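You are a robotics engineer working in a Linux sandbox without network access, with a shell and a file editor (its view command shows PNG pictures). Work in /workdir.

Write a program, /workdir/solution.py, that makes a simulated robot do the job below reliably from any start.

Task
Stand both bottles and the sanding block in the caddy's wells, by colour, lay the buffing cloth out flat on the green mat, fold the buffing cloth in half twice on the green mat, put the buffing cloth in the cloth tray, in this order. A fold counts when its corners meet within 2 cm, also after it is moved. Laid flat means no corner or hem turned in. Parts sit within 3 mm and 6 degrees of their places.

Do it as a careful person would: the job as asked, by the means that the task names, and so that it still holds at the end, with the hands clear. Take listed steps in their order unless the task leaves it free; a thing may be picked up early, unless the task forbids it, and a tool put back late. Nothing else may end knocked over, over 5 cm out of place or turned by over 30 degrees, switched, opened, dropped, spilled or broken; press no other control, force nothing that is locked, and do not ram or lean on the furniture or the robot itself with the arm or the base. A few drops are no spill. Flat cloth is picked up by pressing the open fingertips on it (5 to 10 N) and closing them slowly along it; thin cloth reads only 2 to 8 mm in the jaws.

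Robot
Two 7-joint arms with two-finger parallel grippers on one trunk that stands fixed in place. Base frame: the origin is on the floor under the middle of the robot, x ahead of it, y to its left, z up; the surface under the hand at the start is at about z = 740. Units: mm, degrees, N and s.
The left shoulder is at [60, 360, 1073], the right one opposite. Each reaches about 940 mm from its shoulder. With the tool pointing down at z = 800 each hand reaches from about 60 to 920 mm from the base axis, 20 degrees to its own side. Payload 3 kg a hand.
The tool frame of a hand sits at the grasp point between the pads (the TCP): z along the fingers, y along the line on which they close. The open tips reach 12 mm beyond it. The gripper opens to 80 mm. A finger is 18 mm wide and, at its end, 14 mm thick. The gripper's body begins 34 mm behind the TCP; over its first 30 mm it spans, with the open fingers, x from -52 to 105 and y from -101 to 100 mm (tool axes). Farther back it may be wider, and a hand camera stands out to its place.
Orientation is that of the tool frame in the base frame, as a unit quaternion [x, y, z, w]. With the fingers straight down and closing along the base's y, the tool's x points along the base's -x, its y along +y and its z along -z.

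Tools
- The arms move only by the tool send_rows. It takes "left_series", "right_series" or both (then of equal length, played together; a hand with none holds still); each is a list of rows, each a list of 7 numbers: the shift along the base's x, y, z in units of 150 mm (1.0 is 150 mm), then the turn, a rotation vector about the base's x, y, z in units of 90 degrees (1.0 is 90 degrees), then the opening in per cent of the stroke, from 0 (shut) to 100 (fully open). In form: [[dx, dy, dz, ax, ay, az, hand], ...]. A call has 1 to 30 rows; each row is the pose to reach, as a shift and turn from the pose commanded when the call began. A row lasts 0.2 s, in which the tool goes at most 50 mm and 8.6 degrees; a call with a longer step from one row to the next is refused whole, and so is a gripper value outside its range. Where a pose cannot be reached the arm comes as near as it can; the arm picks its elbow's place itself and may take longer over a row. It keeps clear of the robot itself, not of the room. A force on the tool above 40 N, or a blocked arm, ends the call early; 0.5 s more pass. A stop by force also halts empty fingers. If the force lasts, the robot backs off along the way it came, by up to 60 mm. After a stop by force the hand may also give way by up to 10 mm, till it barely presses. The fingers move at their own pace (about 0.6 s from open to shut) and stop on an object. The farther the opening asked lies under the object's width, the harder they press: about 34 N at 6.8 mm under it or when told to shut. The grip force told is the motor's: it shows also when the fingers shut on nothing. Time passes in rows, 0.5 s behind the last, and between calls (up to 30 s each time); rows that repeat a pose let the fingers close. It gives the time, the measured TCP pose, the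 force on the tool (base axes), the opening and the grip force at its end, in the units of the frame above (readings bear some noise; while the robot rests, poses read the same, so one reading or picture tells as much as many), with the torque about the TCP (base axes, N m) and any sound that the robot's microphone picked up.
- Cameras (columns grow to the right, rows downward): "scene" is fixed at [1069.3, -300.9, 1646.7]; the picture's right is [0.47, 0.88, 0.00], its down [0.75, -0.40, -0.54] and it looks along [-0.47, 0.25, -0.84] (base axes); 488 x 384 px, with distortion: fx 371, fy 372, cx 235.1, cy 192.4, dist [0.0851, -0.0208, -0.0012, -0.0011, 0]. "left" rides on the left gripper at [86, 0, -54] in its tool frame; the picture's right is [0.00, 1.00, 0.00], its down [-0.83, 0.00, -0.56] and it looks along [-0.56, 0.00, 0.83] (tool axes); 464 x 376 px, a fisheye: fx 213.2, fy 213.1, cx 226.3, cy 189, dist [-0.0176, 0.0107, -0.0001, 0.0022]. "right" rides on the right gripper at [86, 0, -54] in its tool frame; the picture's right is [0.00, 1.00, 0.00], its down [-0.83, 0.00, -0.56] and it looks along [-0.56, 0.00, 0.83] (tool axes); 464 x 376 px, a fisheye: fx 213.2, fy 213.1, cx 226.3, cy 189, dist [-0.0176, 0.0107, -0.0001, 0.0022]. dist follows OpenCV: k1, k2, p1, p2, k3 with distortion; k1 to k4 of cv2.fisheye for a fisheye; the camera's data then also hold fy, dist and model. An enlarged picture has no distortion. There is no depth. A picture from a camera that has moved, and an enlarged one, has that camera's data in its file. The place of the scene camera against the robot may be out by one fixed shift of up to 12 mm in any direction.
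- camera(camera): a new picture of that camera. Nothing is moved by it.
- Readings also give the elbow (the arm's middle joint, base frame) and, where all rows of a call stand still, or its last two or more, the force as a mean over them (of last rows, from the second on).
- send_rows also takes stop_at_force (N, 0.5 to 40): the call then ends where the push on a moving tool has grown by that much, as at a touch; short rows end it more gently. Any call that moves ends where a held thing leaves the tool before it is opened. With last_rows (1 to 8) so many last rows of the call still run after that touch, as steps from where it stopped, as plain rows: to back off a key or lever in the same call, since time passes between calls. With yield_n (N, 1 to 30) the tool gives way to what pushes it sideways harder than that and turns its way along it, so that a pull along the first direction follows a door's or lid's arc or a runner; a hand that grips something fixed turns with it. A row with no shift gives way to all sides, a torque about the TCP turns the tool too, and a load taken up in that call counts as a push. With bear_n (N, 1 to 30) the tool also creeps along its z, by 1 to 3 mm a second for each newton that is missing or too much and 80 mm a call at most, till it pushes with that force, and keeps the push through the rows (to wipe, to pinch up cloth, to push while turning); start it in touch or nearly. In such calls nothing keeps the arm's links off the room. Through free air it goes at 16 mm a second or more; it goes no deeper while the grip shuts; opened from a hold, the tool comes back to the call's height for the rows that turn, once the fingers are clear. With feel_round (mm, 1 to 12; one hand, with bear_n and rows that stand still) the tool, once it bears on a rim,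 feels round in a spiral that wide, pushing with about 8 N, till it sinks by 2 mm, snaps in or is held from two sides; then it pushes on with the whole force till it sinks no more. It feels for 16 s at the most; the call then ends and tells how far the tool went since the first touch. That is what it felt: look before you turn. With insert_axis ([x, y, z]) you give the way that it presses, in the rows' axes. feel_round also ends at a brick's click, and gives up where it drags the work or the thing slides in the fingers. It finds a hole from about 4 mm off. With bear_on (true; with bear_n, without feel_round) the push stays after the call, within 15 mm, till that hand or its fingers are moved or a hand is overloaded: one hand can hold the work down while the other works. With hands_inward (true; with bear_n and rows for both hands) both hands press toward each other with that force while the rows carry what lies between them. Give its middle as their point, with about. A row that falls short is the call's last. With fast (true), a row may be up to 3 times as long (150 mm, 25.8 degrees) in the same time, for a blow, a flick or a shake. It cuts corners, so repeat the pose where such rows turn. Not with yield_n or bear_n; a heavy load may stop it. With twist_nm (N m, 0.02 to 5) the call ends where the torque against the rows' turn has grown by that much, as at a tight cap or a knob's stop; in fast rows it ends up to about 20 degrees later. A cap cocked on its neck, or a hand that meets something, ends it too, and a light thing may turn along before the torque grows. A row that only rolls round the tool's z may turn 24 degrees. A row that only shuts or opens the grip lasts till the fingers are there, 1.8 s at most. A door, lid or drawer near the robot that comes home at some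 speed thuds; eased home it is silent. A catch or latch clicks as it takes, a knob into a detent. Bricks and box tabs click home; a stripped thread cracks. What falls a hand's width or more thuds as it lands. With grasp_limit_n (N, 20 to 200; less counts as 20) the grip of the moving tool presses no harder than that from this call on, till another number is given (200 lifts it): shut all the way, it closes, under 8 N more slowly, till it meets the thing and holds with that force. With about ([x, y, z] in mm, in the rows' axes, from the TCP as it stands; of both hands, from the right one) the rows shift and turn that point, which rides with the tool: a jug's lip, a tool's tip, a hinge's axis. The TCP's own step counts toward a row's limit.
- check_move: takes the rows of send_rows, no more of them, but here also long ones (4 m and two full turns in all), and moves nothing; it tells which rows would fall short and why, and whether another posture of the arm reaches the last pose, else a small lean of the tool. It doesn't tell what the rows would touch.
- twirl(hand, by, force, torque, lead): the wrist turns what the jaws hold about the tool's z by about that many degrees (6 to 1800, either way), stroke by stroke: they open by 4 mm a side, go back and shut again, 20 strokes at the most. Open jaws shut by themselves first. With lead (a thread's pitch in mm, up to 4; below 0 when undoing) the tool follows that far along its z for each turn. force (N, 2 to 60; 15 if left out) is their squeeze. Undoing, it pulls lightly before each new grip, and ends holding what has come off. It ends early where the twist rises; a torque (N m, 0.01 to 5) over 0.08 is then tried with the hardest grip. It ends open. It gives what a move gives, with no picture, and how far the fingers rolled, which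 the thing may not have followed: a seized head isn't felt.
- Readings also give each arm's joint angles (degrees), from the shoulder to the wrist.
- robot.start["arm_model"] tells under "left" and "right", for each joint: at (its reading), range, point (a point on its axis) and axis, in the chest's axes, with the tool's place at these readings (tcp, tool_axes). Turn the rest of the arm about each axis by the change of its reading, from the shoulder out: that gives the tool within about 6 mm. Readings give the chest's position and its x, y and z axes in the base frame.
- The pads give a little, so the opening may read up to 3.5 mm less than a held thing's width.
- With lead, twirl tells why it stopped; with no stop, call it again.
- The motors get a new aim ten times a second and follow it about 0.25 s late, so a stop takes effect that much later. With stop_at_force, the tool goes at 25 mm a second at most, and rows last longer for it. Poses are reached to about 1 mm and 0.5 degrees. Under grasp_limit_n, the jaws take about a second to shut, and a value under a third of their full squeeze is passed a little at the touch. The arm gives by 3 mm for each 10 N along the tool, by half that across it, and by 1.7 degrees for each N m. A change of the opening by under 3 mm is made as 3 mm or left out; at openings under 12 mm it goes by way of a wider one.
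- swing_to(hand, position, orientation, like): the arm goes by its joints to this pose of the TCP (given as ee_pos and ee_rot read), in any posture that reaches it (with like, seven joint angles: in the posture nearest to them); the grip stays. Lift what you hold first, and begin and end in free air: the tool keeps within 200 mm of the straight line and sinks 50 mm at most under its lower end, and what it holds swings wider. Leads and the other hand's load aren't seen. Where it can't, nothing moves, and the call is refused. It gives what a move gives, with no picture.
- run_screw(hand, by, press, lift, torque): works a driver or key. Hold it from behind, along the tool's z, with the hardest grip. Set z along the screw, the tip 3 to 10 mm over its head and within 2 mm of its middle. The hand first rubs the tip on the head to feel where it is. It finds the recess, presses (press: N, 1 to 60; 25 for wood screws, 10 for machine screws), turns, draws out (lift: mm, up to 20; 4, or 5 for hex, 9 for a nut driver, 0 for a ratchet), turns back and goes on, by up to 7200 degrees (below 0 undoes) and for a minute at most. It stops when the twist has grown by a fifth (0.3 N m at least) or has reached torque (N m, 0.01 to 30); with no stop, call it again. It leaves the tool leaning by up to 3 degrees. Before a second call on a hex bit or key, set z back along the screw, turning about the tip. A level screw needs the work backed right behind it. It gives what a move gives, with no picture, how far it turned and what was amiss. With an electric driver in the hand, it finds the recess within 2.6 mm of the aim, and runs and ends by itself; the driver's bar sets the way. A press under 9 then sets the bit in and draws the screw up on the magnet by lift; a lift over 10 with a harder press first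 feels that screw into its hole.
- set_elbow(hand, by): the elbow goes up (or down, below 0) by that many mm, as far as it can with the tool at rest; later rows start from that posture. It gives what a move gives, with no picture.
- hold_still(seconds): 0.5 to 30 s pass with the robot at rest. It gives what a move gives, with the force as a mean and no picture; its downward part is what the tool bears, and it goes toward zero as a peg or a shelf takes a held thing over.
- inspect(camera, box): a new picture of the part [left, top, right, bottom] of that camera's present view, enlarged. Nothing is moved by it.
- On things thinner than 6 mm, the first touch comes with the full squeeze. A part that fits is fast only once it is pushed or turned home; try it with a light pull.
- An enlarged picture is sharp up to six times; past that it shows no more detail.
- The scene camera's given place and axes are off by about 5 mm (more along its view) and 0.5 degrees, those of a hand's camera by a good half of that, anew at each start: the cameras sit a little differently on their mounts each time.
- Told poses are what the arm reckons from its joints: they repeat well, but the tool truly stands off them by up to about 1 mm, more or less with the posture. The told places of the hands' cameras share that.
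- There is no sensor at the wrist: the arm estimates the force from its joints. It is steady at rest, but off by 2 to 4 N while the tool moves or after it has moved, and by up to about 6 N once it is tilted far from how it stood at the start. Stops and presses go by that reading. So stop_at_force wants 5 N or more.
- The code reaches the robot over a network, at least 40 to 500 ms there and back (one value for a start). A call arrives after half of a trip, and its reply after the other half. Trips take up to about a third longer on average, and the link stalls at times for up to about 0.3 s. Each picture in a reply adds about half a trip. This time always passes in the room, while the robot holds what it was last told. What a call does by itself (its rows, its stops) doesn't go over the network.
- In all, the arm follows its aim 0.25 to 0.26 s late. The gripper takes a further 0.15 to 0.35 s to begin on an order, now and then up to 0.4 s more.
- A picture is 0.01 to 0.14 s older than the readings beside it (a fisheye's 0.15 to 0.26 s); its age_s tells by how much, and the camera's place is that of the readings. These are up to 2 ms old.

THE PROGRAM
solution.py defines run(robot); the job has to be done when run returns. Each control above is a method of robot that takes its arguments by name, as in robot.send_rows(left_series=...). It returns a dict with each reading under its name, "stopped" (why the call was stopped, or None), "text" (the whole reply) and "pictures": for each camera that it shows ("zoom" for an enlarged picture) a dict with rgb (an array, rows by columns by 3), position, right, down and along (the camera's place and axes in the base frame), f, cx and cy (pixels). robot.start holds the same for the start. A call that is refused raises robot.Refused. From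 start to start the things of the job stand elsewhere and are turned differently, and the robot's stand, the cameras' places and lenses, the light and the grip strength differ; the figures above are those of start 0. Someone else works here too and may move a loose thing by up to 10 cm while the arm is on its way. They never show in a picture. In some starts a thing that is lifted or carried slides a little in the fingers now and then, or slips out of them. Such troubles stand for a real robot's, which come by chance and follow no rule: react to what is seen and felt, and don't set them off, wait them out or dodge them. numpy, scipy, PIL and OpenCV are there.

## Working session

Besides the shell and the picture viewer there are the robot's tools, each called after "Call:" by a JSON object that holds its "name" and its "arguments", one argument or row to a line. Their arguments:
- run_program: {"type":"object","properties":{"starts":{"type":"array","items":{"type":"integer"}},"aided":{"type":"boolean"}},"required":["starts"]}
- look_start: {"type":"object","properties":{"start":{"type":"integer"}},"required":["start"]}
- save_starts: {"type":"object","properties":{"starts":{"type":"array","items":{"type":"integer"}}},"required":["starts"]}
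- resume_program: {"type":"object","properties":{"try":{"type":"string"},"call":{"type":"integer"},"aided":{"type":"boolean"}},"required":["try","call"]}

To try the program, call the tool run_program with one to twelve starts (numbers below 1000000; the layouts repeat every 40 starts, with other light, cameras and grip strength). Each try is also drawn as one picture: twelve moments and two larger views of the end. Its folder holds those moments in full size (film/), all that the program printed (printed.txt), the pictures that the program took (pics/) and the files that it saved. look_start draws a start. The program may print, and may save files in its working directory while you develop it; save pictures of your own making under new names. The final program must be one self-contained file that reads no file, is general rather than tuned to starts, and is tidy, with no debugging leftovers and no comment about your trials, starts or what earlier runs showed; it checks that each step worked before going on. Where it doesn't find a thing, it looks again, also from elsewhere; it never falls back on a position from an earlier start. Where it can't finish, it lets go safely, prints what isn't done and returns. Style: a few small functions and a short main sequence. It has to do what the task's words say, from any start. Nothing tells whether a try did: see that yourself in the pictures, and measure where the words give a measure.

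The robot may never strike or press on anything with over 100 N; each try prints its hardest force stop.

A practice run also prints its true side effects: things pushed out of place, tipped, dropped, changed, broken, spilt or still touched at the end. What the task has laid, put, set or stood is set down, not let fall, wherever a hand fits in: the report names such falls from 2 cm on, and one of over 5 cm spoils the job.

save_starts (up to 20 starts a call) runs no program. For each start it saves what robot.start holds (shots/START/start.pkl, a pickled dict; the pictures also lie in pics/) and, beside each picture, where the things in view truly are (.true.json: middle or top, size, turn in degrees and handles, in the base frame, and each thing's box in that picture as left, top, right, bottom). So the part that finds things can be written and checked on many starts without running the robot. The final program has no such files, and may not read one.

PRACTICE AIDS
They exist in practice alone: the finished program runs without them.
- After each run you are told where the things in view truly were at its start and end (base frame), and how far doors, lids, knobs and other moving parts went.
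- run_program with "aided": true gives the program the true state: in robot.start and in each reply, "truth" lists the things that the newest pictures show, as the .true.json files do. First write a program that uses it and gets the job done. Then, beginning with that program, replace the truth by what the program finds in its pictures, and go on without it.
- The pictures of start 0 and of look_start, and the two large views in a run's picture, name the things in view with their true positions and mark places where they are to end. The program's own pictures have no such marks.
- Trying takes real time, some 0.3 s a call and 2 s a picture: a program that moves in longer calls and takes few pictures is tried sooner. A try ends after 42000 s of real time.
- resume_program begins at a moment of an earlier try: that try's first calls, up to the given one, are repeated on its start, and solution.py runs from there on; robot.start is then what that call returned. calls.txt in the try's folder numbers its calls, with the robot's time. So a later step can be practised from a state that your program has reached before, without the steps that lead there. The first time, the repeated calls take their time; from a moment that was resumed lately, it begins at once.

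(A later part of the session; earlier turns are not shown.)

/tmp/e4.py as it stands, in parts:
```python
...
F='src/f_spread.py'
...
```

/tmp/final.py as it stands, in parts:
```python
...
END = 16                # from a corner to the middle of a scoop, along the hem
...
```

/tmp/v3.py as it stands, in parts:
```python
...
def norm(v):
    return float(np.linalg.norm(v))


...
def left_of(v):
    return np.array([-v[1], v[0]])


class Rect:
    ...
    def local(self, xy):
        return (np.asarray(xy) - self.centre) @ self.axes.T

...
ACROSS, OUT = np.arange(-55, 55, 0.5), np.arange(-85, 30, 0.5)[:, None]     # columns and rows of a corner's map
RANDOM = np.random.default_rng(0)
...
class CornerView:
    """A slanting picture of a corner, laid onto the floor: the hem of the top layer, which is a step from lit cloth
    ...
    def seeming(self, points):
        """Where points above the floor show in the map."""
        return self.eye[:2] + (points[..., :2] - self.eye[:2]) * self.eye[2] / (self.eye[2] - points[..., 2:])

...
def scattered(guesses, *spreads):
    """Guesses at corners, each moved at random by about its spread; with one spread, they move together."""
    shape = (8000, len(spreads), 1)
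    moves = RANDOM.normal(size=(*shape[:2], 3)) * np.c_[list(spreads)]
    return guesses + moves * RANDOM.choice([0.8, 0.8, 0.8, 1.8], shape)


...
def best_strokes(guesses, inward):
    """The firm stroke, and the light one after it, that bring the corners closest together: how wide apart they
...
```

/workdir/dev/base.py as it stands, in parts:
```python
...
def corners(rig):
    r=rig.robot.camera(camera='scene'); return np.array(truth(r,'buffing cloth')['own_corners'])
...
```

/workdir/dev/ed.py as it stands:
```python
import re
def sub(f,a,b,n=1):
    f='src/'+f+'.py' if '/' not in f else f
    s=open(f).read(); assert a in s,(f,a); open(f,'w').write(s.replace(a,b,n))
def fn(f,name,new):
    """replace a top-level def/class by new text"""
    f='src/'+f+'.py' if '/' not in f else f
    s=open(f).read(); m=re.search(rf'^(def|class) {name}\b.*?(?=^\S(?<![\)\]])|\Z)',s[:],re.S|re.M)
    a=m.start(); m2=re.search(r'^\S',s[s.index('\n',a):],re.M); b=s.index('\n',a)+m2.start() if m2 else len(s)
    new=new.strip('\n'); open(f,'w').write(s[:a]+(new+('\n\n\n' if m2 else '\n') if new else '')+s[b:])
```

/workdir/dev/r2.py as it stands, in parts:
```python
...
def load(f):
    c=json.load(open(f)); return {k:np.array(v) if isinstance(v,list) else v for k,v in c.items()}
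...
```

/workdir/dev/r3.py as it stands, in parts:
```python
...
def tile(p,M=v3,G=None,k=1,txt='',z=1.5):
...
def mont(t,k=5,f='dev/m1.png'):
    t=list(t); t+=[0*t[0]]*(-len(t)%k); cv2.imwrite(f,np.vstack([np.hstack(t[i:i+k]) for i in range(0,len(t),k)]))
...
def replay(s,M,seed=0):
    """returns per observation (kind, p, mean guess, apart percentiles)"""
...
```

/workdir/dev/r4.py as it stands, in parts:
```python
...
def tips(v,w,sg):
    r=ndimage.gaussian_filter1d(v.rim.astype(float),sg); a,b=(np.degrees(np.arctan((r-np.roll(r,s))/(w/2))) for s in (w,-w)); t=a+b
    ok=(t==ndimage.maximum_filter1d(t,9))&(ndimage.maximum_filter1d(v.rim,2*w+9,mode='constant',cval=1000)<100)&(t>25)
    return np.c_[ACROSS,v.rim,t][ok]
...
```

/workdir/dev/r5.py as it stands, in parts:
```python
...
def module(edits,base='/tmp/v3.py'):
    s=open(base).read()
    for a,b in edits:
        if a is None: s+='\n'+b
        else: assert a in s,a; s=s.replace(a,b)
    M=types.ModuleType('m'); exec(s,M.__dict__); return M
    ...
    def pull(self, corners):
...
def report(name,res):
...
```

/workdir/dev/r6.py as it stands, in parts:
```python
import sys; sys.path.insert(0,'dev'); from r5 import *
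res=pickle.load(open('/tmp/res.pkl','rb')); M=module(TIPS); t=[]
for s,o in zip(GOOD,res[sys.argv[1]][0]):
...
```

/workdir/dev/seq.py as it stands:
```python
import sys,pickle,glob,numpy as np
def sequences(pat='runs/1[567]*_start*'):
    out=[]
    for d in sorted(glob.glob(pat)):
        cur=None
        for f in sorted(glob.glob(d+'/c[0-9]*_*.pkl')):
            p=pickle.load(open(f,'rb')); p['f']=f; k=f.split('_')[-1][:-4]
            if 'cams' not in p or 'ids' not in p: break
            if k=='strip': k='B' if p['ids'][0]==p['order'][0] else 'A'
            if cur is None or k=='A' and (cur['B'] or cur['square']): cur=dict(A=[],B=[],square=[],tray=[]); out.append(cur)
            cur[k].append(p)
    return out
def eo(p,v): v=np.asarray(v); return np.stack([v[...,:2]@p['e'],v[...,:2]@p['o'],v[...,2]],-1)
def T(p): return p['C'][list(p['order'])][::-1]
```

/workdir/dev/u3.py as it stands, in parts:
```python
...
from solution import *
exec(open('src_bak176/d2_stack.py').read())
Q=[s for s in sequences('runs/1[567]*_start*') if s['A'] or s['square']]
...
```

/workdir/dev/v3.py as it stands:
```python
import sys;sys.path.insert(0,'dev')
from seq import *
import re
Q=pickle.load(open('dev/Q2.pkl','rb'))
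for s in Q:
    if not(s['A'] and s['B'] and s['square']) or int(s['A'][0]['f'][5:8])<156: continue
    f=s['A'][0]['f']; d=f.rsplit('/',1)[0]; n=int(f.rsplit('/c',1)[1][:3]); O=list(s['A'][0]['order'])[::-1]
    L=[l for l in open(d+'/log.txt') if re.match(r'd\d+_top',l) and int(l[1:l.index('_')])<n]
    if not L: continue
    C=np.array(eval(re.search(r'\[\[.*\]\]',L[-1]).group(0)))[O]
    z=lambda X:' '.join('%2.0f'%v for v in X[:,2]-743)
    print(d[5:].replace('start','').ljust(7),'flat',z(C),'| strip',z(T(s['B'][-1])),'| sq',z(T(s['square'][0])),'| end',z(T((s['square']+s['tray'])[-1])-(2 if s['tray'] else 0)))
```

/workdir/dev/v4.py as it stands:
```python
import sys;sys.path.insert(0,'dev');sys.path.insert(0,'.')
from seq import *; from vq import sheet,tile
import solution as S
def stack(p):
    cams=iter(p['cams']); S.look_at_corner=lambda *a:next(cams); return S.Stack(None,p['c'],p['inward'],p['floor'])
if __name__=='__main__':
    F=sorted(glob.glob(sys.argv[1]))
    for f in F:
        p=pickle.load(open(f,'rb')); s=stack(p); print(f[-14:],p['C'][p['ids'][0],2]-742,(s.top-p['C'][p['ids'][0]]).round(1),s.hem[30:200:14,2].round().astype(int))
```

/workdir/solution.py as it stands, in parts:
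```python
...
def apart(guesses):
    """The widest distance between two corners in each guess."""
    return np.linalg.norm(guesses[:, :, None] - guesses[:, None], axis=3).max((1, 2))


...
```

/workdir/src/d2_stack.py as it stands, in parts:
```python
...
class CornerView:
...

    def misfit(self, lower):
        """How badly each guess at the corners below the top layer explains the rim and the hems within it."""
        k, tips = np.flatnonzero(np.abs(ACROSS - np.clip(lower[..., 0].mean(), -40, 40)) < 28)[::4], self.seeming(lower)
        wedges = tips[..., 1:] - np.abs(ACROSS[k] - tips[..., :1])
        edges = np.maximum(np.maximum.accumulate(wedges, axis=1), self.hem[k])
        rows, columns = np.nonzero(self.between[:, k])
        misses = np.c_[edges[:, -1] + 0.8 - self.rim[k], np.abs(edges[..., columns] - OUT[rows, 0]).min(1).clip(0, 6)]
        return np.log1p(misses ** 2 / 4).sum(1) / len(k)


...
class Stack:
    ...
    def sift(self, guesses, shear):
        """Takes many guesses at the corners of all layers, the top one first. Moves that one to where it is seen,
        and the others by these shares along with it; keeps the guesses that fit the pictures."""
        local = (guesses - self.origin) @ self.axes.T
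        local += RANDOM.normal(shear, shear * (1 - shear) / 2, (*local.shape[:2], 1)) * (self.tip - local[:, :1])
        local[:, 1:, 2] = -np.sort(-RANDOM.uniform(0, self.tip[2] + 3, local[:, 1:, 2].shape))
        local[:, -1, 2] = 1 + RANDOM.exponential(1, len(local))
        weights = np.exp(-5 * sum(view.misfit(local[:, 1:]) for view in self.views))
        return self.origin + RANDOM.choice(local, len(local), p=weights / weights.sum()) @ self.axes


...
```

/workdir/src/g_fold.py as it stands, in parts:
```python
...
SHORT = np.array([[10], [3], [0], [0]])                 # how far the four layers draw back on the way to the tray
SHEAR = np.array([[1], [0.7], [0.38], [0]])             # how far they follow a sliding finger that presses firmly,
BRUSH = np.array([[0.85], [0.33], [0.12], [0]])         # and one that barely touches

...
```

```bash
cd /workdir && for r in 186 195 197 198; do grep -h "aims = " $(ls runs/${r}_start*/solution.py | head -1); done; cat > dev/r9.py <<'EOF'
import sys; sys.path.insert(0,'dev'); from r5 import *
from seq import eo
rel=lambda p:eo(p,p['T']-p['T'][-1]); F=lambda X:' '.join('%3.0f,%3.0f,%2.0f'%tuple(x) for x in X)
for s in GOOD:
    if s['A'][0]['f'][5:8]>='194' and s['tray']:
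        q=max(s['A'][-1],s['B'][-1],key=lambda p:p['f']); C=q['C'][list(q['order'])]; p=s['square'][0]
        print(p['f'][5:17].replace('start',''),F(eo(p,[C[2]-C[3],C[1]-C[0]])),'|',' | '.join(F(rel(p)[:3]) for p in (s['square'][0],s['tray'][0],s['tray'][-1])),round(apart(s['tray'][-1]['T'][None])[0]))
EOF
python3 dev/r9.py
```

```text
    aims = np.outer((NEST, 2), unit(corners[1] - corners[0])) + 2 * unit(strip.middles[3] - strip.centre)
    aims = np.array([(NEST - 1, 6), (5, 0)]) @ [unit(corners[1] - corners[0]), unit(strip.middles[3] - strip.centre)]
    aims = np.array([(NEST - 1, 6), (5, 0)]) @ [unit(corners[1] - corners[0]), unit(strip.middles[3] - strip.centre)]
    aims = np.array([(NEST - 1, 6), (5, 0)]) @ [unit(corners[1] - corners[0]), unit(strip.middles[3] - strip.centre)]
194_0/c  10,  7,-5   6, -1,11 | -10,  3,15   3,  2, 9   1,  0, 7 | -16,  2,12  -3, -2, 6  -4, -2, 5 |  -1,  3, 8   8, -1, 5  -1, -1, 4 11
195_121  10,  7, 0   4, -2, 6 |  -8, -9,18   1, -3,12   3, -4, 1 | -15,  0,13   3, -5,14   4, -4, 0 |  -2,  0,12  13, -5,10   9, -4, 0 17
195_123  10, -5, 0   8, -5,-3 |  -5, -8,15   3,-14,15   6, -5,-1 | -19, -3,12  -7,-17,11   3, -3, 0 |  -3,  2,12  -2, -4, 9   5, -1, 1 14
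195_124  10,  7, 5   5, -2, 2 | -12, 14, 9   4, 15, 7  -6,  1, 1 | -13,  8, 8   2,  4, 7  -8, -1, 2 |  -9,  6, 8   4,  3, 6  -8, -1, 2 14
195_125  14,  7, 3   6,  0, 4 | -27,-23,33  -6,-10,26   1,  0, 4 | -14, -6,21   4, -9,15   1, -0, 4 |  -2,  0,18  15, -3, 9   6,  2, 2 19
195_126  10,  5, 1  -3, -1, 9 | -15, -0, 6  -3,  2,15  -0, -2, 6 | -15, -2, 5   3, -4,12   4, -4, 6 |  -3, -4, 7  10, -5,13  10, -5, 5 17
195_128  12,  8, 0   5, -1, 2 | -15, -1,12  -4, -0,13  -1, -2, 3 | -18,  2,11 -13,  3,10 -11,  1, 2 |  -6,  0,11  -5,  2,10  -5,  1, 2 13
195_129  12,  6, 1   5, -2, 0 | -26,  5,11  -7,  0,16  -2,  0, 2 | -19, -0,10  -0, -6,16   3, -3, 1 |  -2,  1, 9  13, -6,16  12, -3, 2 21
195_131  12,  2, 2   6, -1, 1 | -10,  5, 3   3,  0, 2   4, -4,-1 | -20,  6,-4   4, -2, 2   6, -4,-1 |  -8,  2, 5   3,  1, 4   3,  1, 2 12
195_132   8,  4, 4   5, -4,-2 |   1,-13, 6  12,-10, 5   5, -4,-1 | -19,  1, 9   3, -1, 7   1,  2, 2 |  -2, -3, 8  17, -5, 1   5, -1, 1 20
195_135   8,  7, 9   4, -1, 4 |  -7,-10,14   3, -3, 9  -4, -1, 2 | -18, -5,14  -7, -3,10  -9, -0, 2 |  -5,  1,10  -2, -1, 8  -5,  1, 1 11
195_136  12,  4,-8   7, -5,-2 | -22,  8, 6  -2,  1,10   8, -7, 0 |  -4, -2, 1  13, -8, 2  19,-15,-7 |   2, -3, 0  18, -9, 1  25,-22,-7 34
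195_90/  15,  5, 7   0, -4, 2 | -13,  4,11  -5,  7, 0   2, -6, 1 | -31, 15, 8   3,  1, 0   5, -8, 1 |  -2, -3,12   7, -1, 0  12, -8, 0 20
197_160  16, 14,-4   7, -0, 6 |  -5,  3, 6  -2,  8, 3   5, -2, 1 | -16,  7, 7   1,  4, 2   3, -2, 1 |  -3,  3, 6   9,  3, 1  10, -3, 0 16
197_162  18,  5, 2   2, -1, 5 | -19, 15, 6   7,  9, 4  -1,  1, 1 | -15,  4, 5  -0,  1, 6  -1, -1, 3 |  -6, -1, 6   5, -1, 6   3, -3, 2 11
197_167  12, 12,-1   5,  2, 2 | -11, -4, 6  -1, -0, 6   1, -3, 1 | -16, -5, 5  -6, -5, 4   4, -2, 1 |   2, -1, 6   6, -2, 4   6, -2, 1 7
197_173  11,  7, 3   6, -4, 2 |   2, -7, 5   9, -5, 2   5, -6, 0 | -26,  5, 6   2, -5, 3   2, -4, 1 |  -3,  0, 4   7, -6, 2   3, -5, 1 12
197_174  11,  9, 0   4, -1, 5 |  -8, -3, 9  -4,  2, 8   3, -3, 6 | -21, -8, 7 -11, -6, 8   2, -4, 6 |  -5, -5,10  -2, -5, 8   3, -5, 5 12
197_176  15,  8,-6  -2,  1, 1 | -23, 12,10 -15,  8,15  -2,  1, 1 | -11,  3, 8  -3, -4,12   5, -6, 0 |   1,  1, 6  12,-11,11   8, -6,-1 20
197_177  14,  8, 1  -1,  2, 1 | -23, -6,10 -11, -2, 7  -0,  1, 2 | -21, -5, 4  -8, -9, 4  -0, -2, 1 |  -9, -2, 7  -4, -7, 5  -0, -2, 2 11
197_178  12, 10, 1   6, -5, 1 | -18, -4,19   2, -8,18   4, -6, 3 | -13, -3,12   5,-11, 9   4, -6, 4 |  -3,  2,14  13, -7,10   9, -5, 5 20
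197_179   8,  9,-1 -10, -3, 1 | -15, -3,12  -8, 15, 9 -10, -3, 1 | -21, -0, 7 -19,  6, 6 -16,-12,-1 |  -3, -2, 6  -2,  7, 4 -12,-12, 0 22
198_166  12,  7,10   6, -1, 9 | -24, -8,26 -10,  7,11   4, -2,11 | -28, 14,10  -4,  5,11   7, -5,12 |  -3,  1,12   2,  3, 3  12,-10, 4 20
198_168  12,  8,-3   5, -2, 1 | -12, -6,10   1, -3, 8   2, -5, 1 | -19,  3, 9   4, -1, 7   6, -2, 1 |  -3, -1, 9   6, -1, 6   6, -2, 1 12
198_172  12,  7, 1   3, -1,12 | -42, -4, 8  -5, -8,20   1, -4, 7 |   4,  4,12   4,  9, 6   8, -6, 2 |  -2, -4,11  -2,  5, 9   6, -9, 3 17
198_176  10,  7,-1   3,  2, 1 | -16,  4, 9  -5,  7,10   0, -4, 1 | -14,  5, 9  -2,  6,11   2, -3, 2 |  -4,  1, 9  -2,  6,10   2, -3, 1 13
198_201   9,  9, 1   3, -1, 3 | -17, -8,18  -9, -5,11   2, -4, 1 | -23,  5,14 -10, -2, 8   1, -3, 1 |   0, -2,12   4, -5, 6   3, -4, 1 12
198_203  11, 15,-2  -3,  8,-3 | -29, -8,11 -21, -3,31  -3,  7,-4 | -19, -1, 9 -16, 18,20   8, -0, 0 |  -7,  1,10  -9, 18,19  14, -2, 0 36
198_204  15,  6, 1   5, -3, 1 | -12, -5,13  -5, -6, 9   8, -5, 4 | -24,-11,12  -8,-13, 9   9, -6, 4 |   1, -4,12   1,-10, 6  11, -4, 5 13
198_205  11, -5, 0   5, -3, 6 | -26, -9,27 -18,-15,14  -4,  4, 4 | -23,  5,13 -11, -9,22  -4,  4, 3 |  -5,  8,11   2, -7,19  -1,  3, 2 20
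198_209  15,  2, 0   1, -2, 4 | -24,-11,29 -24, 26,13   1, -2, 4 |  -2,-20,14  -8,  4,22   5, -9, 4 |   2, -5,19  -5, 12,15   6, -9, 3 26
198_210  14,  6, 8   3, -0, 3 | -14,  5,11  -8,  7, 3   2, -2, 5 | -15,  1, 8  -3,  2, 2   6, -5, 8 |  -6, -2,11  -3,  2, 3   6, -4, 6 14
198_211  12,  9,-4   4, -3, 0 | -15, -2, 6  -9,  0, 4   2, -5, 1 | -28,  5, 6  -3, -3, 5   0, -5, 2 |  -7,  1, 4   2, -1, 4   2, -5, 1 11
198_215  10,  7, 2   4, -3,13 | -35,-22,27  -2, -8,16   0, -3,14 | -10,-12,21   5, -7,15   2, -6,12 |  -2, -5,21   8, -6,14   5, -5,11 22
198_215  12, 11, 2   4, -2, 1 |   3, -8,11   5, 12, 7   4, -1, 1 |  -4,-11, 9   2,  7, 8   3, -3, 1 |  -4,-11, 9   2,  7, 8   3, -3, 1 18
```

```bash
cd /workdir && cat > dev/r10.py <<'EOF'
import sys; sys.path.insert(0,'dev'); from r5 import *
GOOD[:]=[s for s in GOOD if s['A'][0]['f'][5:8]>='178']
T42=TIPS+[("bend > 52","bend > 42")]
def SOFT(a,b,w=5): return TIPS+[("np.c_[ACROSS, self.rim + 0.5][","np.c_[ACROSS, self.rim + 0.5, bend]["),("bend > 52","bend > 22"),("/ 2.5)) for n in (5, -5)",f"/ {w/2})) for n in ({w}, -{w})"),
 ("    def bluntness(self, across):",f'''    def pull(self, corners):
        odds = 1
        for *tip, bend in self.tips[np.argsort(self.tips[:, 2])]:
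            misses = tip - self.seeming(corners)
            near = np.c_[(1 + (misses ** 2).sum(2) / 9) ** -2, np.full(len(corners), 10 ** (({a} - bend) / {b}))]
            draws = near / RANDOM.exponential(size=near.shape)
            corners[..., :2] += misses * (draws == draws.max(1, keepdims=True))[:, :-1, None]
            odds *= near.sum(1)
        for *tip, bend in self.tips[self.tips[:, 2] > 45]:
            odds *= (1 + ((tip - self.seeming(corners)) ** 2).sum(2).min(1) / 4) ** -3
        return odds

    def bluntness(self, across):''')]
SH=[("[[1], [0.7], [0.38], [0]]","[[1], [0.62], [0.24], [0]]")]
BIAS=[("    return scattered(guesses, 0, 7, 2.5, 1)","    guesses[:, 1, :2] -= 4 * left_of(ahead) * np.sign(ahead[1])\n    return scattered(guesses, 0, 6, 2.5, 1)")]
if __name__=='__main__': go({'v3':[],'t42':T42,'t42 sh bias':T42+SH+BIAS,'soft 5 12':SOFT(5,12)+SH+BIAS,'soft -10 12':SOFT(-10,12)+SH+BIAS,'soft w8':SOFT(0,13,8)+SH+BIAS})
EOF
time OMP_NUM_THREADS=1 python3 dev/r10.py
```

```text
v3             strip [3.89 3.61] err [2.62 6.18 6.46 3.43] sum 18.69 >8: [ 3 70 72 15] apart mae 2.52 bias -0.9 miss 19 8 alarm 2 2 of 268 128 n 491
               -6 -3 +2 -1 +0 -6 +0 +0 +4 -2 -4 -1 -1 -5 +1 +1 -22 -1 -1 mae 2.56
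t42            strip [3.83 3.36] err [2.61 6.19 6.19 3.1 ] sum 18.09 >8: [ 4 67 69 17] apart mae 2.05 bias -0.1 miss 9 4 alarm 1 0 of 268 128 n 813
               -6 -2 +1 -1 +0 -2 -1 +3 +2 -2 -3 -1 -1 -4 +0 +0 -5 -1 -1 mae 1.86
t42 sh bias    strip [3.83 3.36] err [2.65 5.96 6.   3.17] sum 17.77 >8: [ 5 68 69 17] apart mae 2.11 bias -0.2 miss 9 4 alarm 2 1 of 268 128 n 865
               -5 -2 +1 -1 +0 -1 -1 +3 +2 -2 -2 -1 -1 -4 +1 +0 -1 -1 -1 mae 1.62
soft 5 12      strip [3.85 3.39] err [2.61 5.95 5.72 3.07] sum 17.35 >8: [ 5 69 59 12] apart mae 1.91 bias 0.1 miss 10 4 alarm 1 0 of 268 128 n 917
               -6 -2 +1 +3 +0 +0 +0 +2 +2 -2 -1 -1 -1 -4 +1 +0 -0 -1 -1 mae 1.62
soft -10 12    strip [3.91 3.4 ] err [2.7  5.88 5.55 3.09] sum 17.22 >8: [ 6 67 59 17] apart mae 1.91 bias 0.0 miss 8 3 alarm 1 0 of 268 128 n 885
               -6 -2 +1 +1 +0 -2 +3 +2 +2 -2 -2 -1 -1 -4 +1 +0 -0 -1 -1 mae 1.78
soft w8        strip [3.87 3.41] err [2.61 6.01 5.9  3.36] sum 17.88 >8: [ 4 64 70 24] apart mae 2.00 bias 0.1 miss 9 3 alarm 1 0 of 268 128 n 930
               -6 -1 +1 -0 +1 -1 -1 +2 +2 -2 -2 -1 -1 -4 +2 +0 +0 -1 +3 mae 1.74
real	1m37.330s
user	3m7.119s
sys	0m1.724s
```

```bash
cd /workdir && cat > dev/r11.py <<'EOF'
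import sys; sys.path.insert(0,'dev'); from r10 import *
from seq import eo
res=pickle.load(open('/tmp/res.pkl','rb')); M=module(SOFT(0,12)); t=[]; X={}
for s,o in zip(GOOD,res[sys.argv[1]][0]):
    shown=0
    for k,i,G,a,x,n in o:
        p=s[k][i]
        if p['S']['neat']>.86:
            d=eo(s['square'][0] if k in 'AB' else p,G-p['T']); X.setdefault((k,min(i,1)),[]).append(d)
            if k not in 'AB' and norm(d[2])>8 and not shown:
                shown=1; im=tile(p,M,G,1,f"{p['f'][5:-4].replace('start','')}{i} z"+','.join(f'{z:.0f}' for z in p['T'][:,2]-p['floor'])); v=obj(p,M).views[1]
                r,c=np.nonzero(v.between); m=r>70; im[((r[m]-70)*1.5).astype(int).clip(0,len(im)-1),(c[m]*1.5).astype(int)]=(255,0,0); t.append(im)
for k,d in X.items(): print(k,len(d),np.median(d,0).round(1).tolist(),np.std(np.clip(d,-12,12),0).round(1).tolist())
mont(t[:25])
EOF
python3 dev/r11.py 'soft -10 12'
```

```text
('A', 0) 62 [[0.2, -0.2, 0.0], [0.4, -0.2, 0.6]] [[2.7, 2.4, 2.7], [1.5, 1.4, 3.4]]
('A', 1) 70 [[0.0, -0.1, 0.5], [0.8, -0.1, -0.2]] [[3.5, 3.7, 3.1], [1.5, 1.6, 3.5]]
('B', 0) 65 [[-0.4, 0.1, 0.5], [-0.3, 0.1, 0.7]] [[2.1, 3.0, 2.2], [1.8, 1.4, 3.4]]
('B', 1) 77 [[-0.2, 0.2, 0.0], [-0.3, 0.1, 0.8]] [[1.7, 2.0, 2.1], [1.7, 1.4, 3.0]]
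('square', 0) 38 [[-1.1, -0.3, -0.2], [-0.1, 0.2, 1.2], [0.2, 1.0, 2.7], [0.0, 0.6, 0.9]] [[2.3, 1.8, 2.4], [3.8, 3.3, 4.4], [4.0, 3.6, 3.0], [2.0, 2.9, 2.2]]
('square', 1) 102 [[-1.0, -0.7, -0.5], [0.8, 0.7, 2.1], [0.2, 1.4, 3.0], [0.1, 0.2, 0.9]] [[2.0, 1.3, 1.6], [3.4, 4.4, 5.0], [4.3, 4.1, 3.4], [2.1, 2.7, 2.1]]
('tray', 0) 54 [[-0.7, -1.2, -0.2], [-0.7, 0.3, 0.9], [0.4, 0.6, 2.3], [-0.4, -0.8, 0.9]] [[1.2, 1.2, 1.5], [3.4, 3.7, 4.6], [3.1, 2.0, 3.6], [1.4, 2.0, 2.6]]
('tray', 1) 74 [[-0.3, -0.9, -0.5], [0.3, -0.3, 1.1], [0.6, 0.7, 3.0], [-0.0, -0.5, 1.0]] [[2.5, 2.4, 2.2], [2.7, 3.4, 4.8], [3.0, 2.7, 3.2], [1.8, 2.1, 2.2]]
```

View /workdir/dev/m1.png

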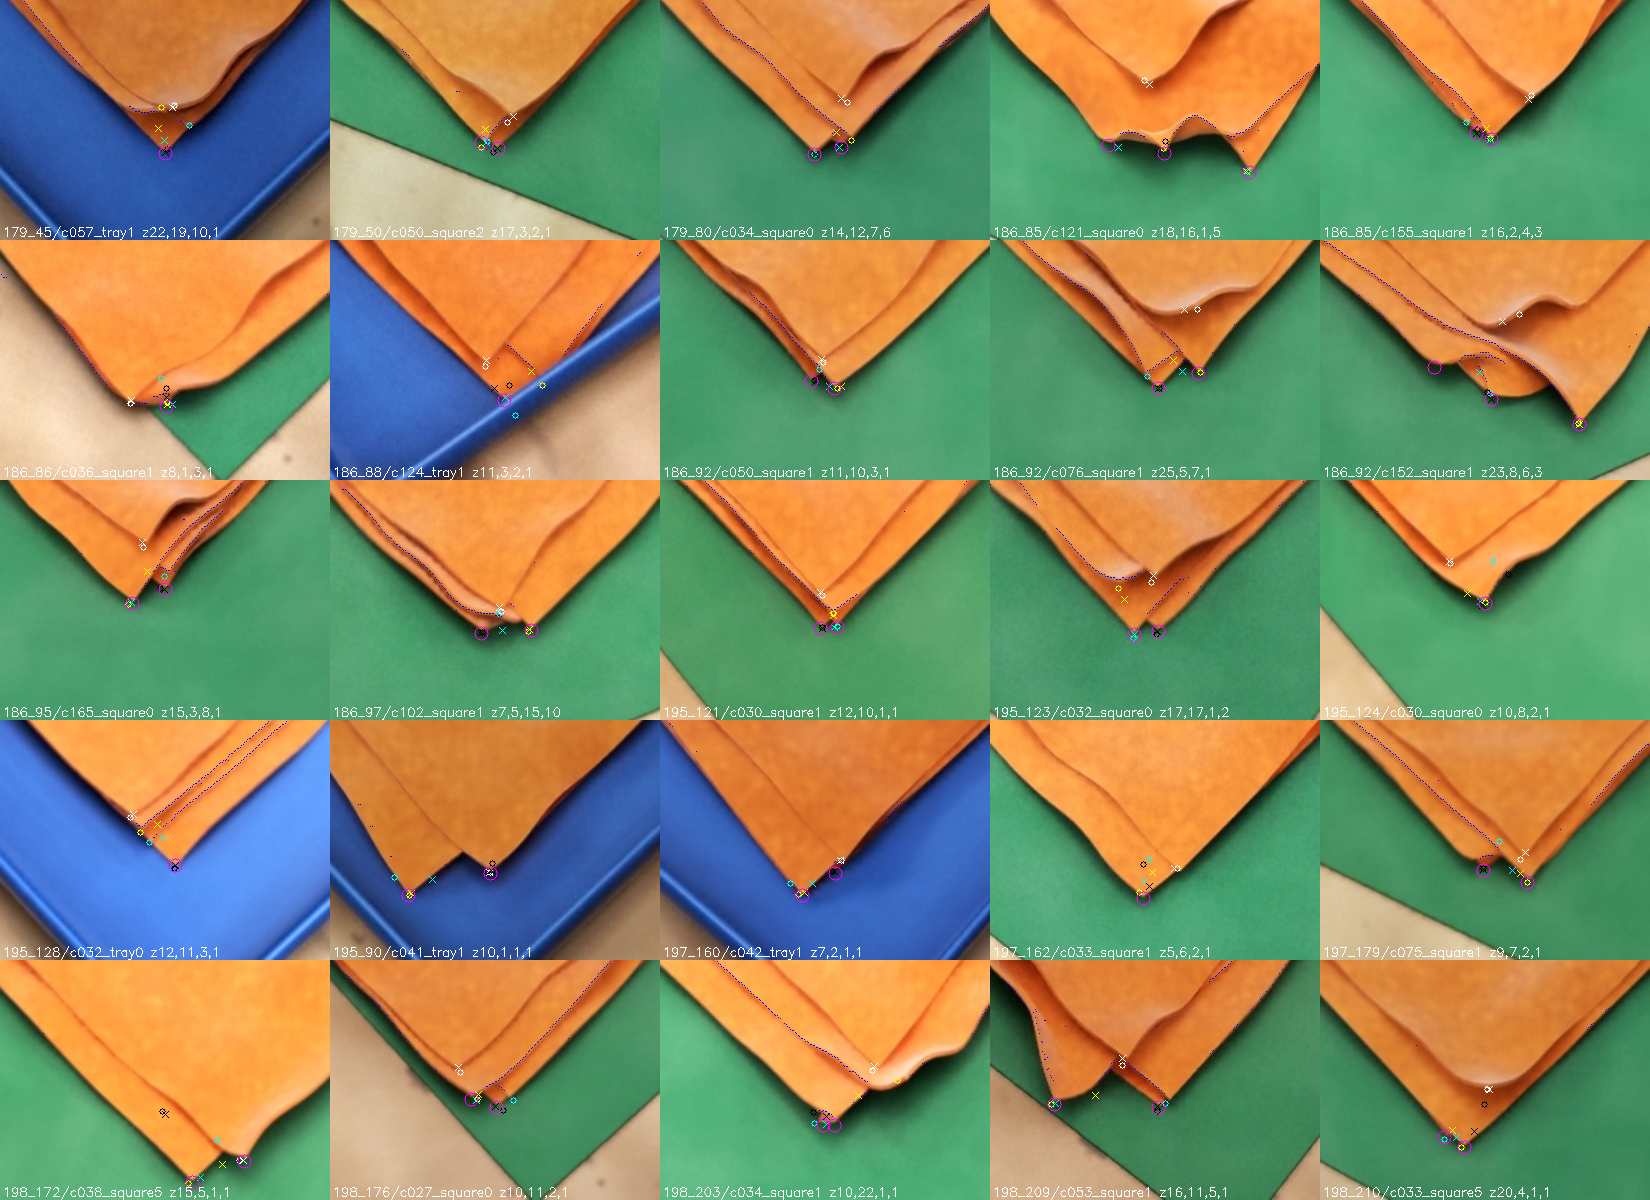

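```bash
cd /workdir && cat > dev/r12.py <<'EOF'
import sys; sys.path.insert(0,'dev'); from r10 import *
B=SOFT(0,12)+SH+BIAS
Z=[("local[:, 1:, 2].shape))\n","local[:, 1:, 2].shape))\n        local[:, 2:, 2] /= 2\n")]
def UN(c,w=1): return [("        rim = ndimage.gaussian_filter1d(self.rim, 1)\n",f"        rim = ndimage.gaussian_filter1d(self.rim, 1)\n        self.plain = {w}*ndimage.distance_transform_edt((OUT > self.hem + 3) & (OUT < self.rim - 1) & ~self.between, 0.5).clip(0, {c})\n"),
 ("        return np.log1p(misses ** 2 / 4)","        misses = np.c_[misses, self.plain[np.searchsorted(OUT[:-1, 0], edges[:, :-1]), k].reshape(len(lower), -1)]\n        return np.log1p(misses ** 2 / 4)")]
if __name__=='__main__': go({'z':B+Z,'z un3':B+Z+UN(3),'z un2x2':B+Z+UN(2,2),'z un3 3':B+Z+UN(3,1.5)+[("np.exp(-5 *","np.exp(-3 *")]})
EOF
time OMP_NUM_THREADS=1 python3 dev/r12.py
```

```text
z              strip [3.85 3.39] err [2.63 5.92 4.98 2.91] sum 16.43 >8: [ 5 66 44 10] apart mae 1.96 bias 0.1 miss 9 2 alarm 3 0 of 268 128 n 904
               -6 -2 +1 +3 +1 +0 -1 +4 +2 -2 +1 -1 -1 -4 +1 +0 +1 -1 -0 mae 1.78
z un3          strip [3.85 3.39] err [2.63 5.91 4.89 2.95] sum 16.38 >8: [ 5 70 48 12] apart mae 2.15 bias 0.5 miss 7 2 alarm 7 3 of 268 128 n 718
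               -4 +2 +1 +1 +5 +2 +1 +4 +2 -1 +1 -1 -1 -2 +0 +7 +1 +5 +0 mae 2.17
z un2x2        strip [3.85 3.39] err [2.75 7.3  5.45 3.59] sum 19.09 >8: [  9 102  64  24] apart mae 3.00 bias 1.0 miss 3 2 alarm 23 13 of 268 128 n 725
               -3 +4 +13 +2 +10 +2 +16 +5 +2 -2 +0 +2 +10 -2 +1 +19 +1 +11 +13 mae 5.03
z un3 3        strip [3.6  3.29] err [2.53 6.84 5.17 3.2 ] sum 17.74 >8: [ 3 96 59 18] apart mae 2.52 bias 1.1 miss 4 2 alarm 16 8 of 268 128 n 1194
               -3 +5 +13 +1 +7 -2 +4 +4 +3 +5 +1 +5 -0 -2 +2 +6 +1 +6 -1 mae 3.60
real	1m28.607s
user	2m36.346s
sys	0m6.168s
```

```bash
cd /workdir && cat > dev/r13.py <<'EOF'
import sys; sys.path.insert(0,'dev'); from r12 import *
PL=[("        rim = ndimage.gaussian_filter1d(self.rim, 1)\n",f"        rim = ndimage.gaussian_filter1d(self.rim, 1)\n        self.plain = ndimage.distance_transform_edt((OUT > self.hem + 3) & (OUT < self.rim - 1) & (self.rim < 1000) & ~self.between, 0.5).clip(0, 3)\n")]
def AP(w,r): return PL+[("        return np.log1p(misses ** 2 / 4)",f"        misses = np.c_[misses, {w}*(self.plain[np.searchsorted(OUT[:-1, 0], edges[:, :-1]), k]*(np.abs(ACROSS[k] - tips[:, :-1, :1])<{r})*(edges==wedges)[:, :-1]).reshape(len(lower), -1)]\n        return np.log1p(misses ** 2 / 4)")]
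W=lambda w:[("np.exp(-5 *",f"np.exp(-{w} *")]
N=lambda n,s:[("-40, 40)) < 28)[::4]",f"-40, 40)) < {n})[::{s}]")]
if __name__=='__main__': go({'z 3':B+Z+W(3),'z 3 n20':B+Z+W(3)+N(20,3),'z 3 ap':B+Z+W(3)+AP(1.5,10),'z 3 ap1':B+Z+W(3)+AP(.7,99)})
EOF
time OMP_NUM_THREADS=1 python3 dev/r13.py
```

```text
z 3            strip [3.6  3.29] err [2.53 6.21 4.97 2.93] sum 16.63 >8: [ 3 70 48 10] apart mae 1.96 bias 0.2 miss 9 4 alarm 3 0 of 268 128 n 1531
               -6 -1 +2 +2 +1 -0 +2 +4 +3 -2 +1 -0 -0 -4 +2 +0 +1 -1 -1 mae 1.69
z 3 n20        strip [3.56 3.22] err [2.53 6.15 4.96 2.89] sum 16.53 >8: [ 3 74 49 12] apart mae 1.95 bias 0.1 miss 9 4 alarm 3 0 of 268 128 n 1505
               -6 -1 +2 +3 +1 -0 +3 +4 +2 -2 +1 -0 -0 -4 +2 +0 +1 -1 -1 mae 1.83
z 3 ap         strip [3.6  3.29] err [2.55 6.09 4.93 3.03] sum 16.61 >8: [ 3 69 45 12] apart mae 2.04 bias 0.5 miss 8 4 alarm 5 1 of 268 128 n 1342
               -5 +3 +2 +3 +2 +0 +1 +4 +2 -2 +1 -0 -0 -4 +1 +2 +1 +1 -1 mae 1.95
z 3 ap1        strip [3.6  3.29] err [2.54 6.01 4.84 2.94] sum 16.34 >8: [ 3 69 49 12] apart mae 2.02 bias 0.6 miss 6 2 alarm 4 1 of 268 128 n 1350
               -5 +2 +2 +4 +3 -1 +1 +4 +2 -2 +1 -0 -1 -4 +2 +7 +1 +3 +0 mae 2.34
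real	1m13.803s
user	2m22.822s
sys	0m2.033s
```

```bash
cd /workdir && python3 - <<'EOF'
import sys
sys.path.insert(0,'dev')
from ed import *
sub('d2_stack',"    def misfit(self, lower):",'''    def tips(self):
        """The convex points of the rim, the sharpest last: by how much it bends there, and where that is."""
        rim = ndimage.gaussian_filter1d(self.rim, 1)
        bend = sum(np.degrees(np.arctan((rim - np.roll(rim, n)) / 2.5)) for n in (5, -5))
        seen = ndimage.minimum_filter1d(self.rim < OUT.max(), 19, mode='constant')
        peaks = seen & (bend == ndimage.maximum_filter1d(bend, 9)) & (bend > 22)
        return sorted(zip(bend[peaks], np.c_[ACROSS, self.rim + 0.5][peaks]), key=first)

    def pull_to_tips(self, corners):
        """In each guess, moves a corner onto each tip of the rim: mostly the nearest, and none if the tip is blunt and
        far from all. Returns how likely that leaves the guesses."""
        def squares(tip):
            return np.square(tip - self.seeming(corners)).sum(2)

        odds = np.ones(len(corners))
        for bend, tip in self.tips():
            chances = np.c_[(1 + squares(tip) / 9) ** -2, np.full(len(corners), 0.1 ** (bend / 12))]
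            chosen = (chances / RANDOM.exponential(size=chances.shape)).argmax(1)[:, None] == range(corners.shape[1])
            corners[..., :2] += (tip - self.seeming(corners)) * chosen[..., None]
            odds *= chances.sum(1)
        return odds / np.prod([1 + squares(tip).min(1) / 4 for bend, tip in self.tips() if bend > 45], axis=0) ** 3

    def misfit(self, lower):''')
sub('d2_stack',"""        local[:, -1, 2] = 1 +""","""        local[:, 2:, 2] /= 2
        local[:, -1, 2] = 1 +""")
sub('d2_stack',"        weights = np.exp(-5 * sum(","        weights = self.views[1].pull_to_tips(local)\n        weights *= np.exp(-4 * sum(")
sub('g_fold',"SHEAR = np.array([[1], [0.7], [0.38], [0]])             #","SHEAR = np.array([[1], [0.65], [0.3], [0]])             #")
sub('g_fold',"BRUSH = np.array([[0.85], [0.33], [0.12], [0]])         #","BRUSH = np.array([[0.85], [0.3], [0.08], [0]])          #")
sub('g_fold',"    return scattered(guesses, 0, 7, 2.5, 1)","    guesses[:, 1, :2] -= 4 * left_of(ahead) * np.sign(ahead[1])\n    return scattered(guesses, 0, 6, 2.5, 1)")
EOF
python3 dev/final.py /tmp/v4.py; cat > dev/r14.py <<'EOF'
import sys; sys.path.insert(0,'dev'); from r10 import *
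import v4
from multiprocessing import Pool
def f(s): return replay(s,v4)
O=Pool(2).map(f,GOOD); US=[(r,j,s) for r in U for j,s in enumerate(U[r]) if s['square']]; OU=Pool(2).map(f,[u[2] for u in US])
R=report('v4',(O,{u[0][5:]:o[-1][3][0] for u,o in zip(US,OU)}))
for lo,hi in ((0,16),(16,17),(17,18),(18,19),(19,20),(20,21),(21,22),(22,24),(24,99)):
    m=(R[:,4]>=lo)&(R[:,4]<hi); print(lo,f'{(R[m,5]<20).sum()}/{m.sum()}',end='; ')
print()
for (r,j,s),o in zip(US,OU):
    print(r[5:].replace('start',''),j,' | '.join(' '.join(f"{e[3][0]:.0f}/{e[4]:.0f}"+(f"n{100*s[k][e[1]]['S']['neat']:.0f}" if s[k][e[1]]['S']['neat']<.87 else '') for e in o if e[0]==k) for k in ('square','tray')),'z%.0f'%s['square'][-1]['S']['tip'][2],END.get(r[5:],'ok') if j==len(U[r])-1 else 'retry')
EOF
OMP_NUM_THREADS=1 python3 dev/r14.py
```

```text
undefined set()
unused ['_', '__init__']
2125 lines; over 130: 0
v4             strip [3.72 3.34] err [2.6  6.18 4.99 3.09] sum 16.86 >8: [ 5 74 44 11] apart mae 1.90 bias 0.1 miss 7 2 alarm 2 0 of 268 128 n 1120
               -6 -1 +2 +0 +1 +1 -0 +4 +3 -2 +1 -1 -0 -4 +1 +0 +1 -1 -1 mae 1.60
0 73/76; 16 11/13; 17 23/27; 18 11/14; 19 8/16; 20 9/20; 21 2/14; 22 4/29; 24 0/59; 
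199_248 1 27/25n83 21/19n82 20/19n83 23/21n85 22/21n84 22/21n85 |  z17 retry
199_248 2 21/20 17/17 | 15/15 14/14 z8 20.7
199_251 0 11/10 | 22/21 11/11 z7 ok
200_20 0 21/16 16/14 13/12 | 20/17 16/14 z10 17.1
200_21 0 28/20n83 14/12 | 21/19n86 22/18n84 19/18n87 18/16 z12 16.5
200_22 0 14/9 11/8 |  z10 retry
200_22 2 40/36n77 20/16 | 25/21n85 20/18 z18 19.4
200_23 0 23/22n85 10/8 | 12/11 z8 ok
200_24 0 41/37n80 35/35n83 38/38n84 38/36n85 | 53/51n83 50/49n85 z16 retry
200_24 1 24/19n83 20/16 16/10 | 26/22 22/18 19/14 18/14 z17 ok
200_25 0 14/11 | 31/29 10/7 z11 ok
200_26 0 30/28n86 23/23 22/21 | 26/25 22/21 z11 21.8
200_27 0 32/32 23/23 23/22 | 22/22 21/21 21/21 22/22 21/21 z10 retry
200_27 1 21/14n86 21/16 17/15 | 24/23 23/23 25/23 z11 23.8
200_28 0 48/43n73 25/18 21/17 | 25/23 23/22 21/19 z19 retry
200_28 1 31/31n82 21/18 20/17 | 26/26n85 23/21n87 21/20n85 z17 21.3
200_29 0 13/9 | 24/23 16/15 z12 ok
200_31 0 29/27n86 21/20 16/13 | 21/21 21/21 20/20 z10 retry
200_31 1 37/33n77 31/30 18/16 17/14 |  z14 retry
200_31 2 26/13n82 23/15 20/16 | 30/25n85 24/20 30/26 15/14 z16 ok
201_266 0 24/19n84 19/16 17/10 16/8 |  z16 retry
201_266 1 26/24n77 36/32n78 35/32n79 22/17n83 |  z20 retry
201_266 2 24/18n86 21/21 | 29/22n87 18/18 z11 15.4
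201_268 2 23/17 17/15 | 22/15 19/10 15/9 z14 17.5
201_271 0 37/35n79 34/33n85 30/29 28/28 | 36/36 18/18 18/18 z4 17
201_30 0 23/23 23/22 21/20 | 30/30 24/23 23/22 20/19 19/18 z8 15
201_32 0 25/20 19/17 15/10 | 22/16 16/9 z15 16.2
201_33 0 33/32n77 43/41n78 43/43n73 32/31 |  z2 retry
201_33 1 35/19n81 22/18 20/16 | 22/21n86 20/19 20/17 18/17 20/18 z18 20.7
201_34 0 18/16 13/13 | 33/33 20/20 z8 24.7
201_35 0 26/25 13/13 | 29/29 12/11 z9 11
201_36 0 36/36n83 37/32n82 32/27n82 35/30n81 33/29n81 27/22n81 |  z16 retry
201_36 1 34/25n82 22/13 18/12 | 23/16n85 19/10 z19 18.3
201_37 0 19/13n63 20/17 | 19/18n86 36/36 z13 35.1
201_38 0 17/14 14/10 | 21/18 13/12 z14 14.4
201_39 0 35/33n79 27/20n85 23/18n85 28/23 |  z22 retry
201_39 1 18/15 10/8 | 30/30 13/13 z8 14.2
```

```bash
cd /workdir && cat > dev/r15.py <<'EOF'
import sys; sys.path.insert(0,'dev'); from r10 import *
import v4
v4.CornerView.tips2=v4.CornerView.tips
import r3
def tile(p,G,txt,firm,light):
    im=r3.tile(p,v3,G,1,txt); A=p['S']['axes']; f,l=(A@firm)[:2]*3,(A@light)[:2]*3; o=np.array([165,40])
    cv2.arrowedLine(im,o,(o+f).astype(int),(0,0,0),2); cv2.arrowedLine(im,(o+f).astype(int),(o+f+l).astype(int),(255,255,255),1); return im
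t=[]
for a in sys.argv[1:]:
    r,j,k=a.split(':'); s=U['runs/'+r.replace('_','_start')][int(j)]; o=[e for e in replay(s,v4) if e[0][0]==k][-5:]
    for k,i,G,a,x,n in o:
        gap,firm,light=v4.best_strokes(G+np.random.normal(0,1.5,(60,4,3)),s[k][i]['inward'])
        t.append(tile(s[k][i],G,f'{r} {k}{i} {a[0]:.0f}/{x:.0f} ->{gap:.0f} z{G[0,2]-s[k][i]["S"]["origin"][2]:.0f}',firm,light))
mont(t)
EOF
python3 dev/r15.py 200_27:0:t 200_31:0:t 200_26:0:t 200_28:0:t 201_34:0:t 200_28:1:t 201_37:0:t 201_271:0:s 200_27:1:t 201_30:0:t
```

```text
(no output)
```

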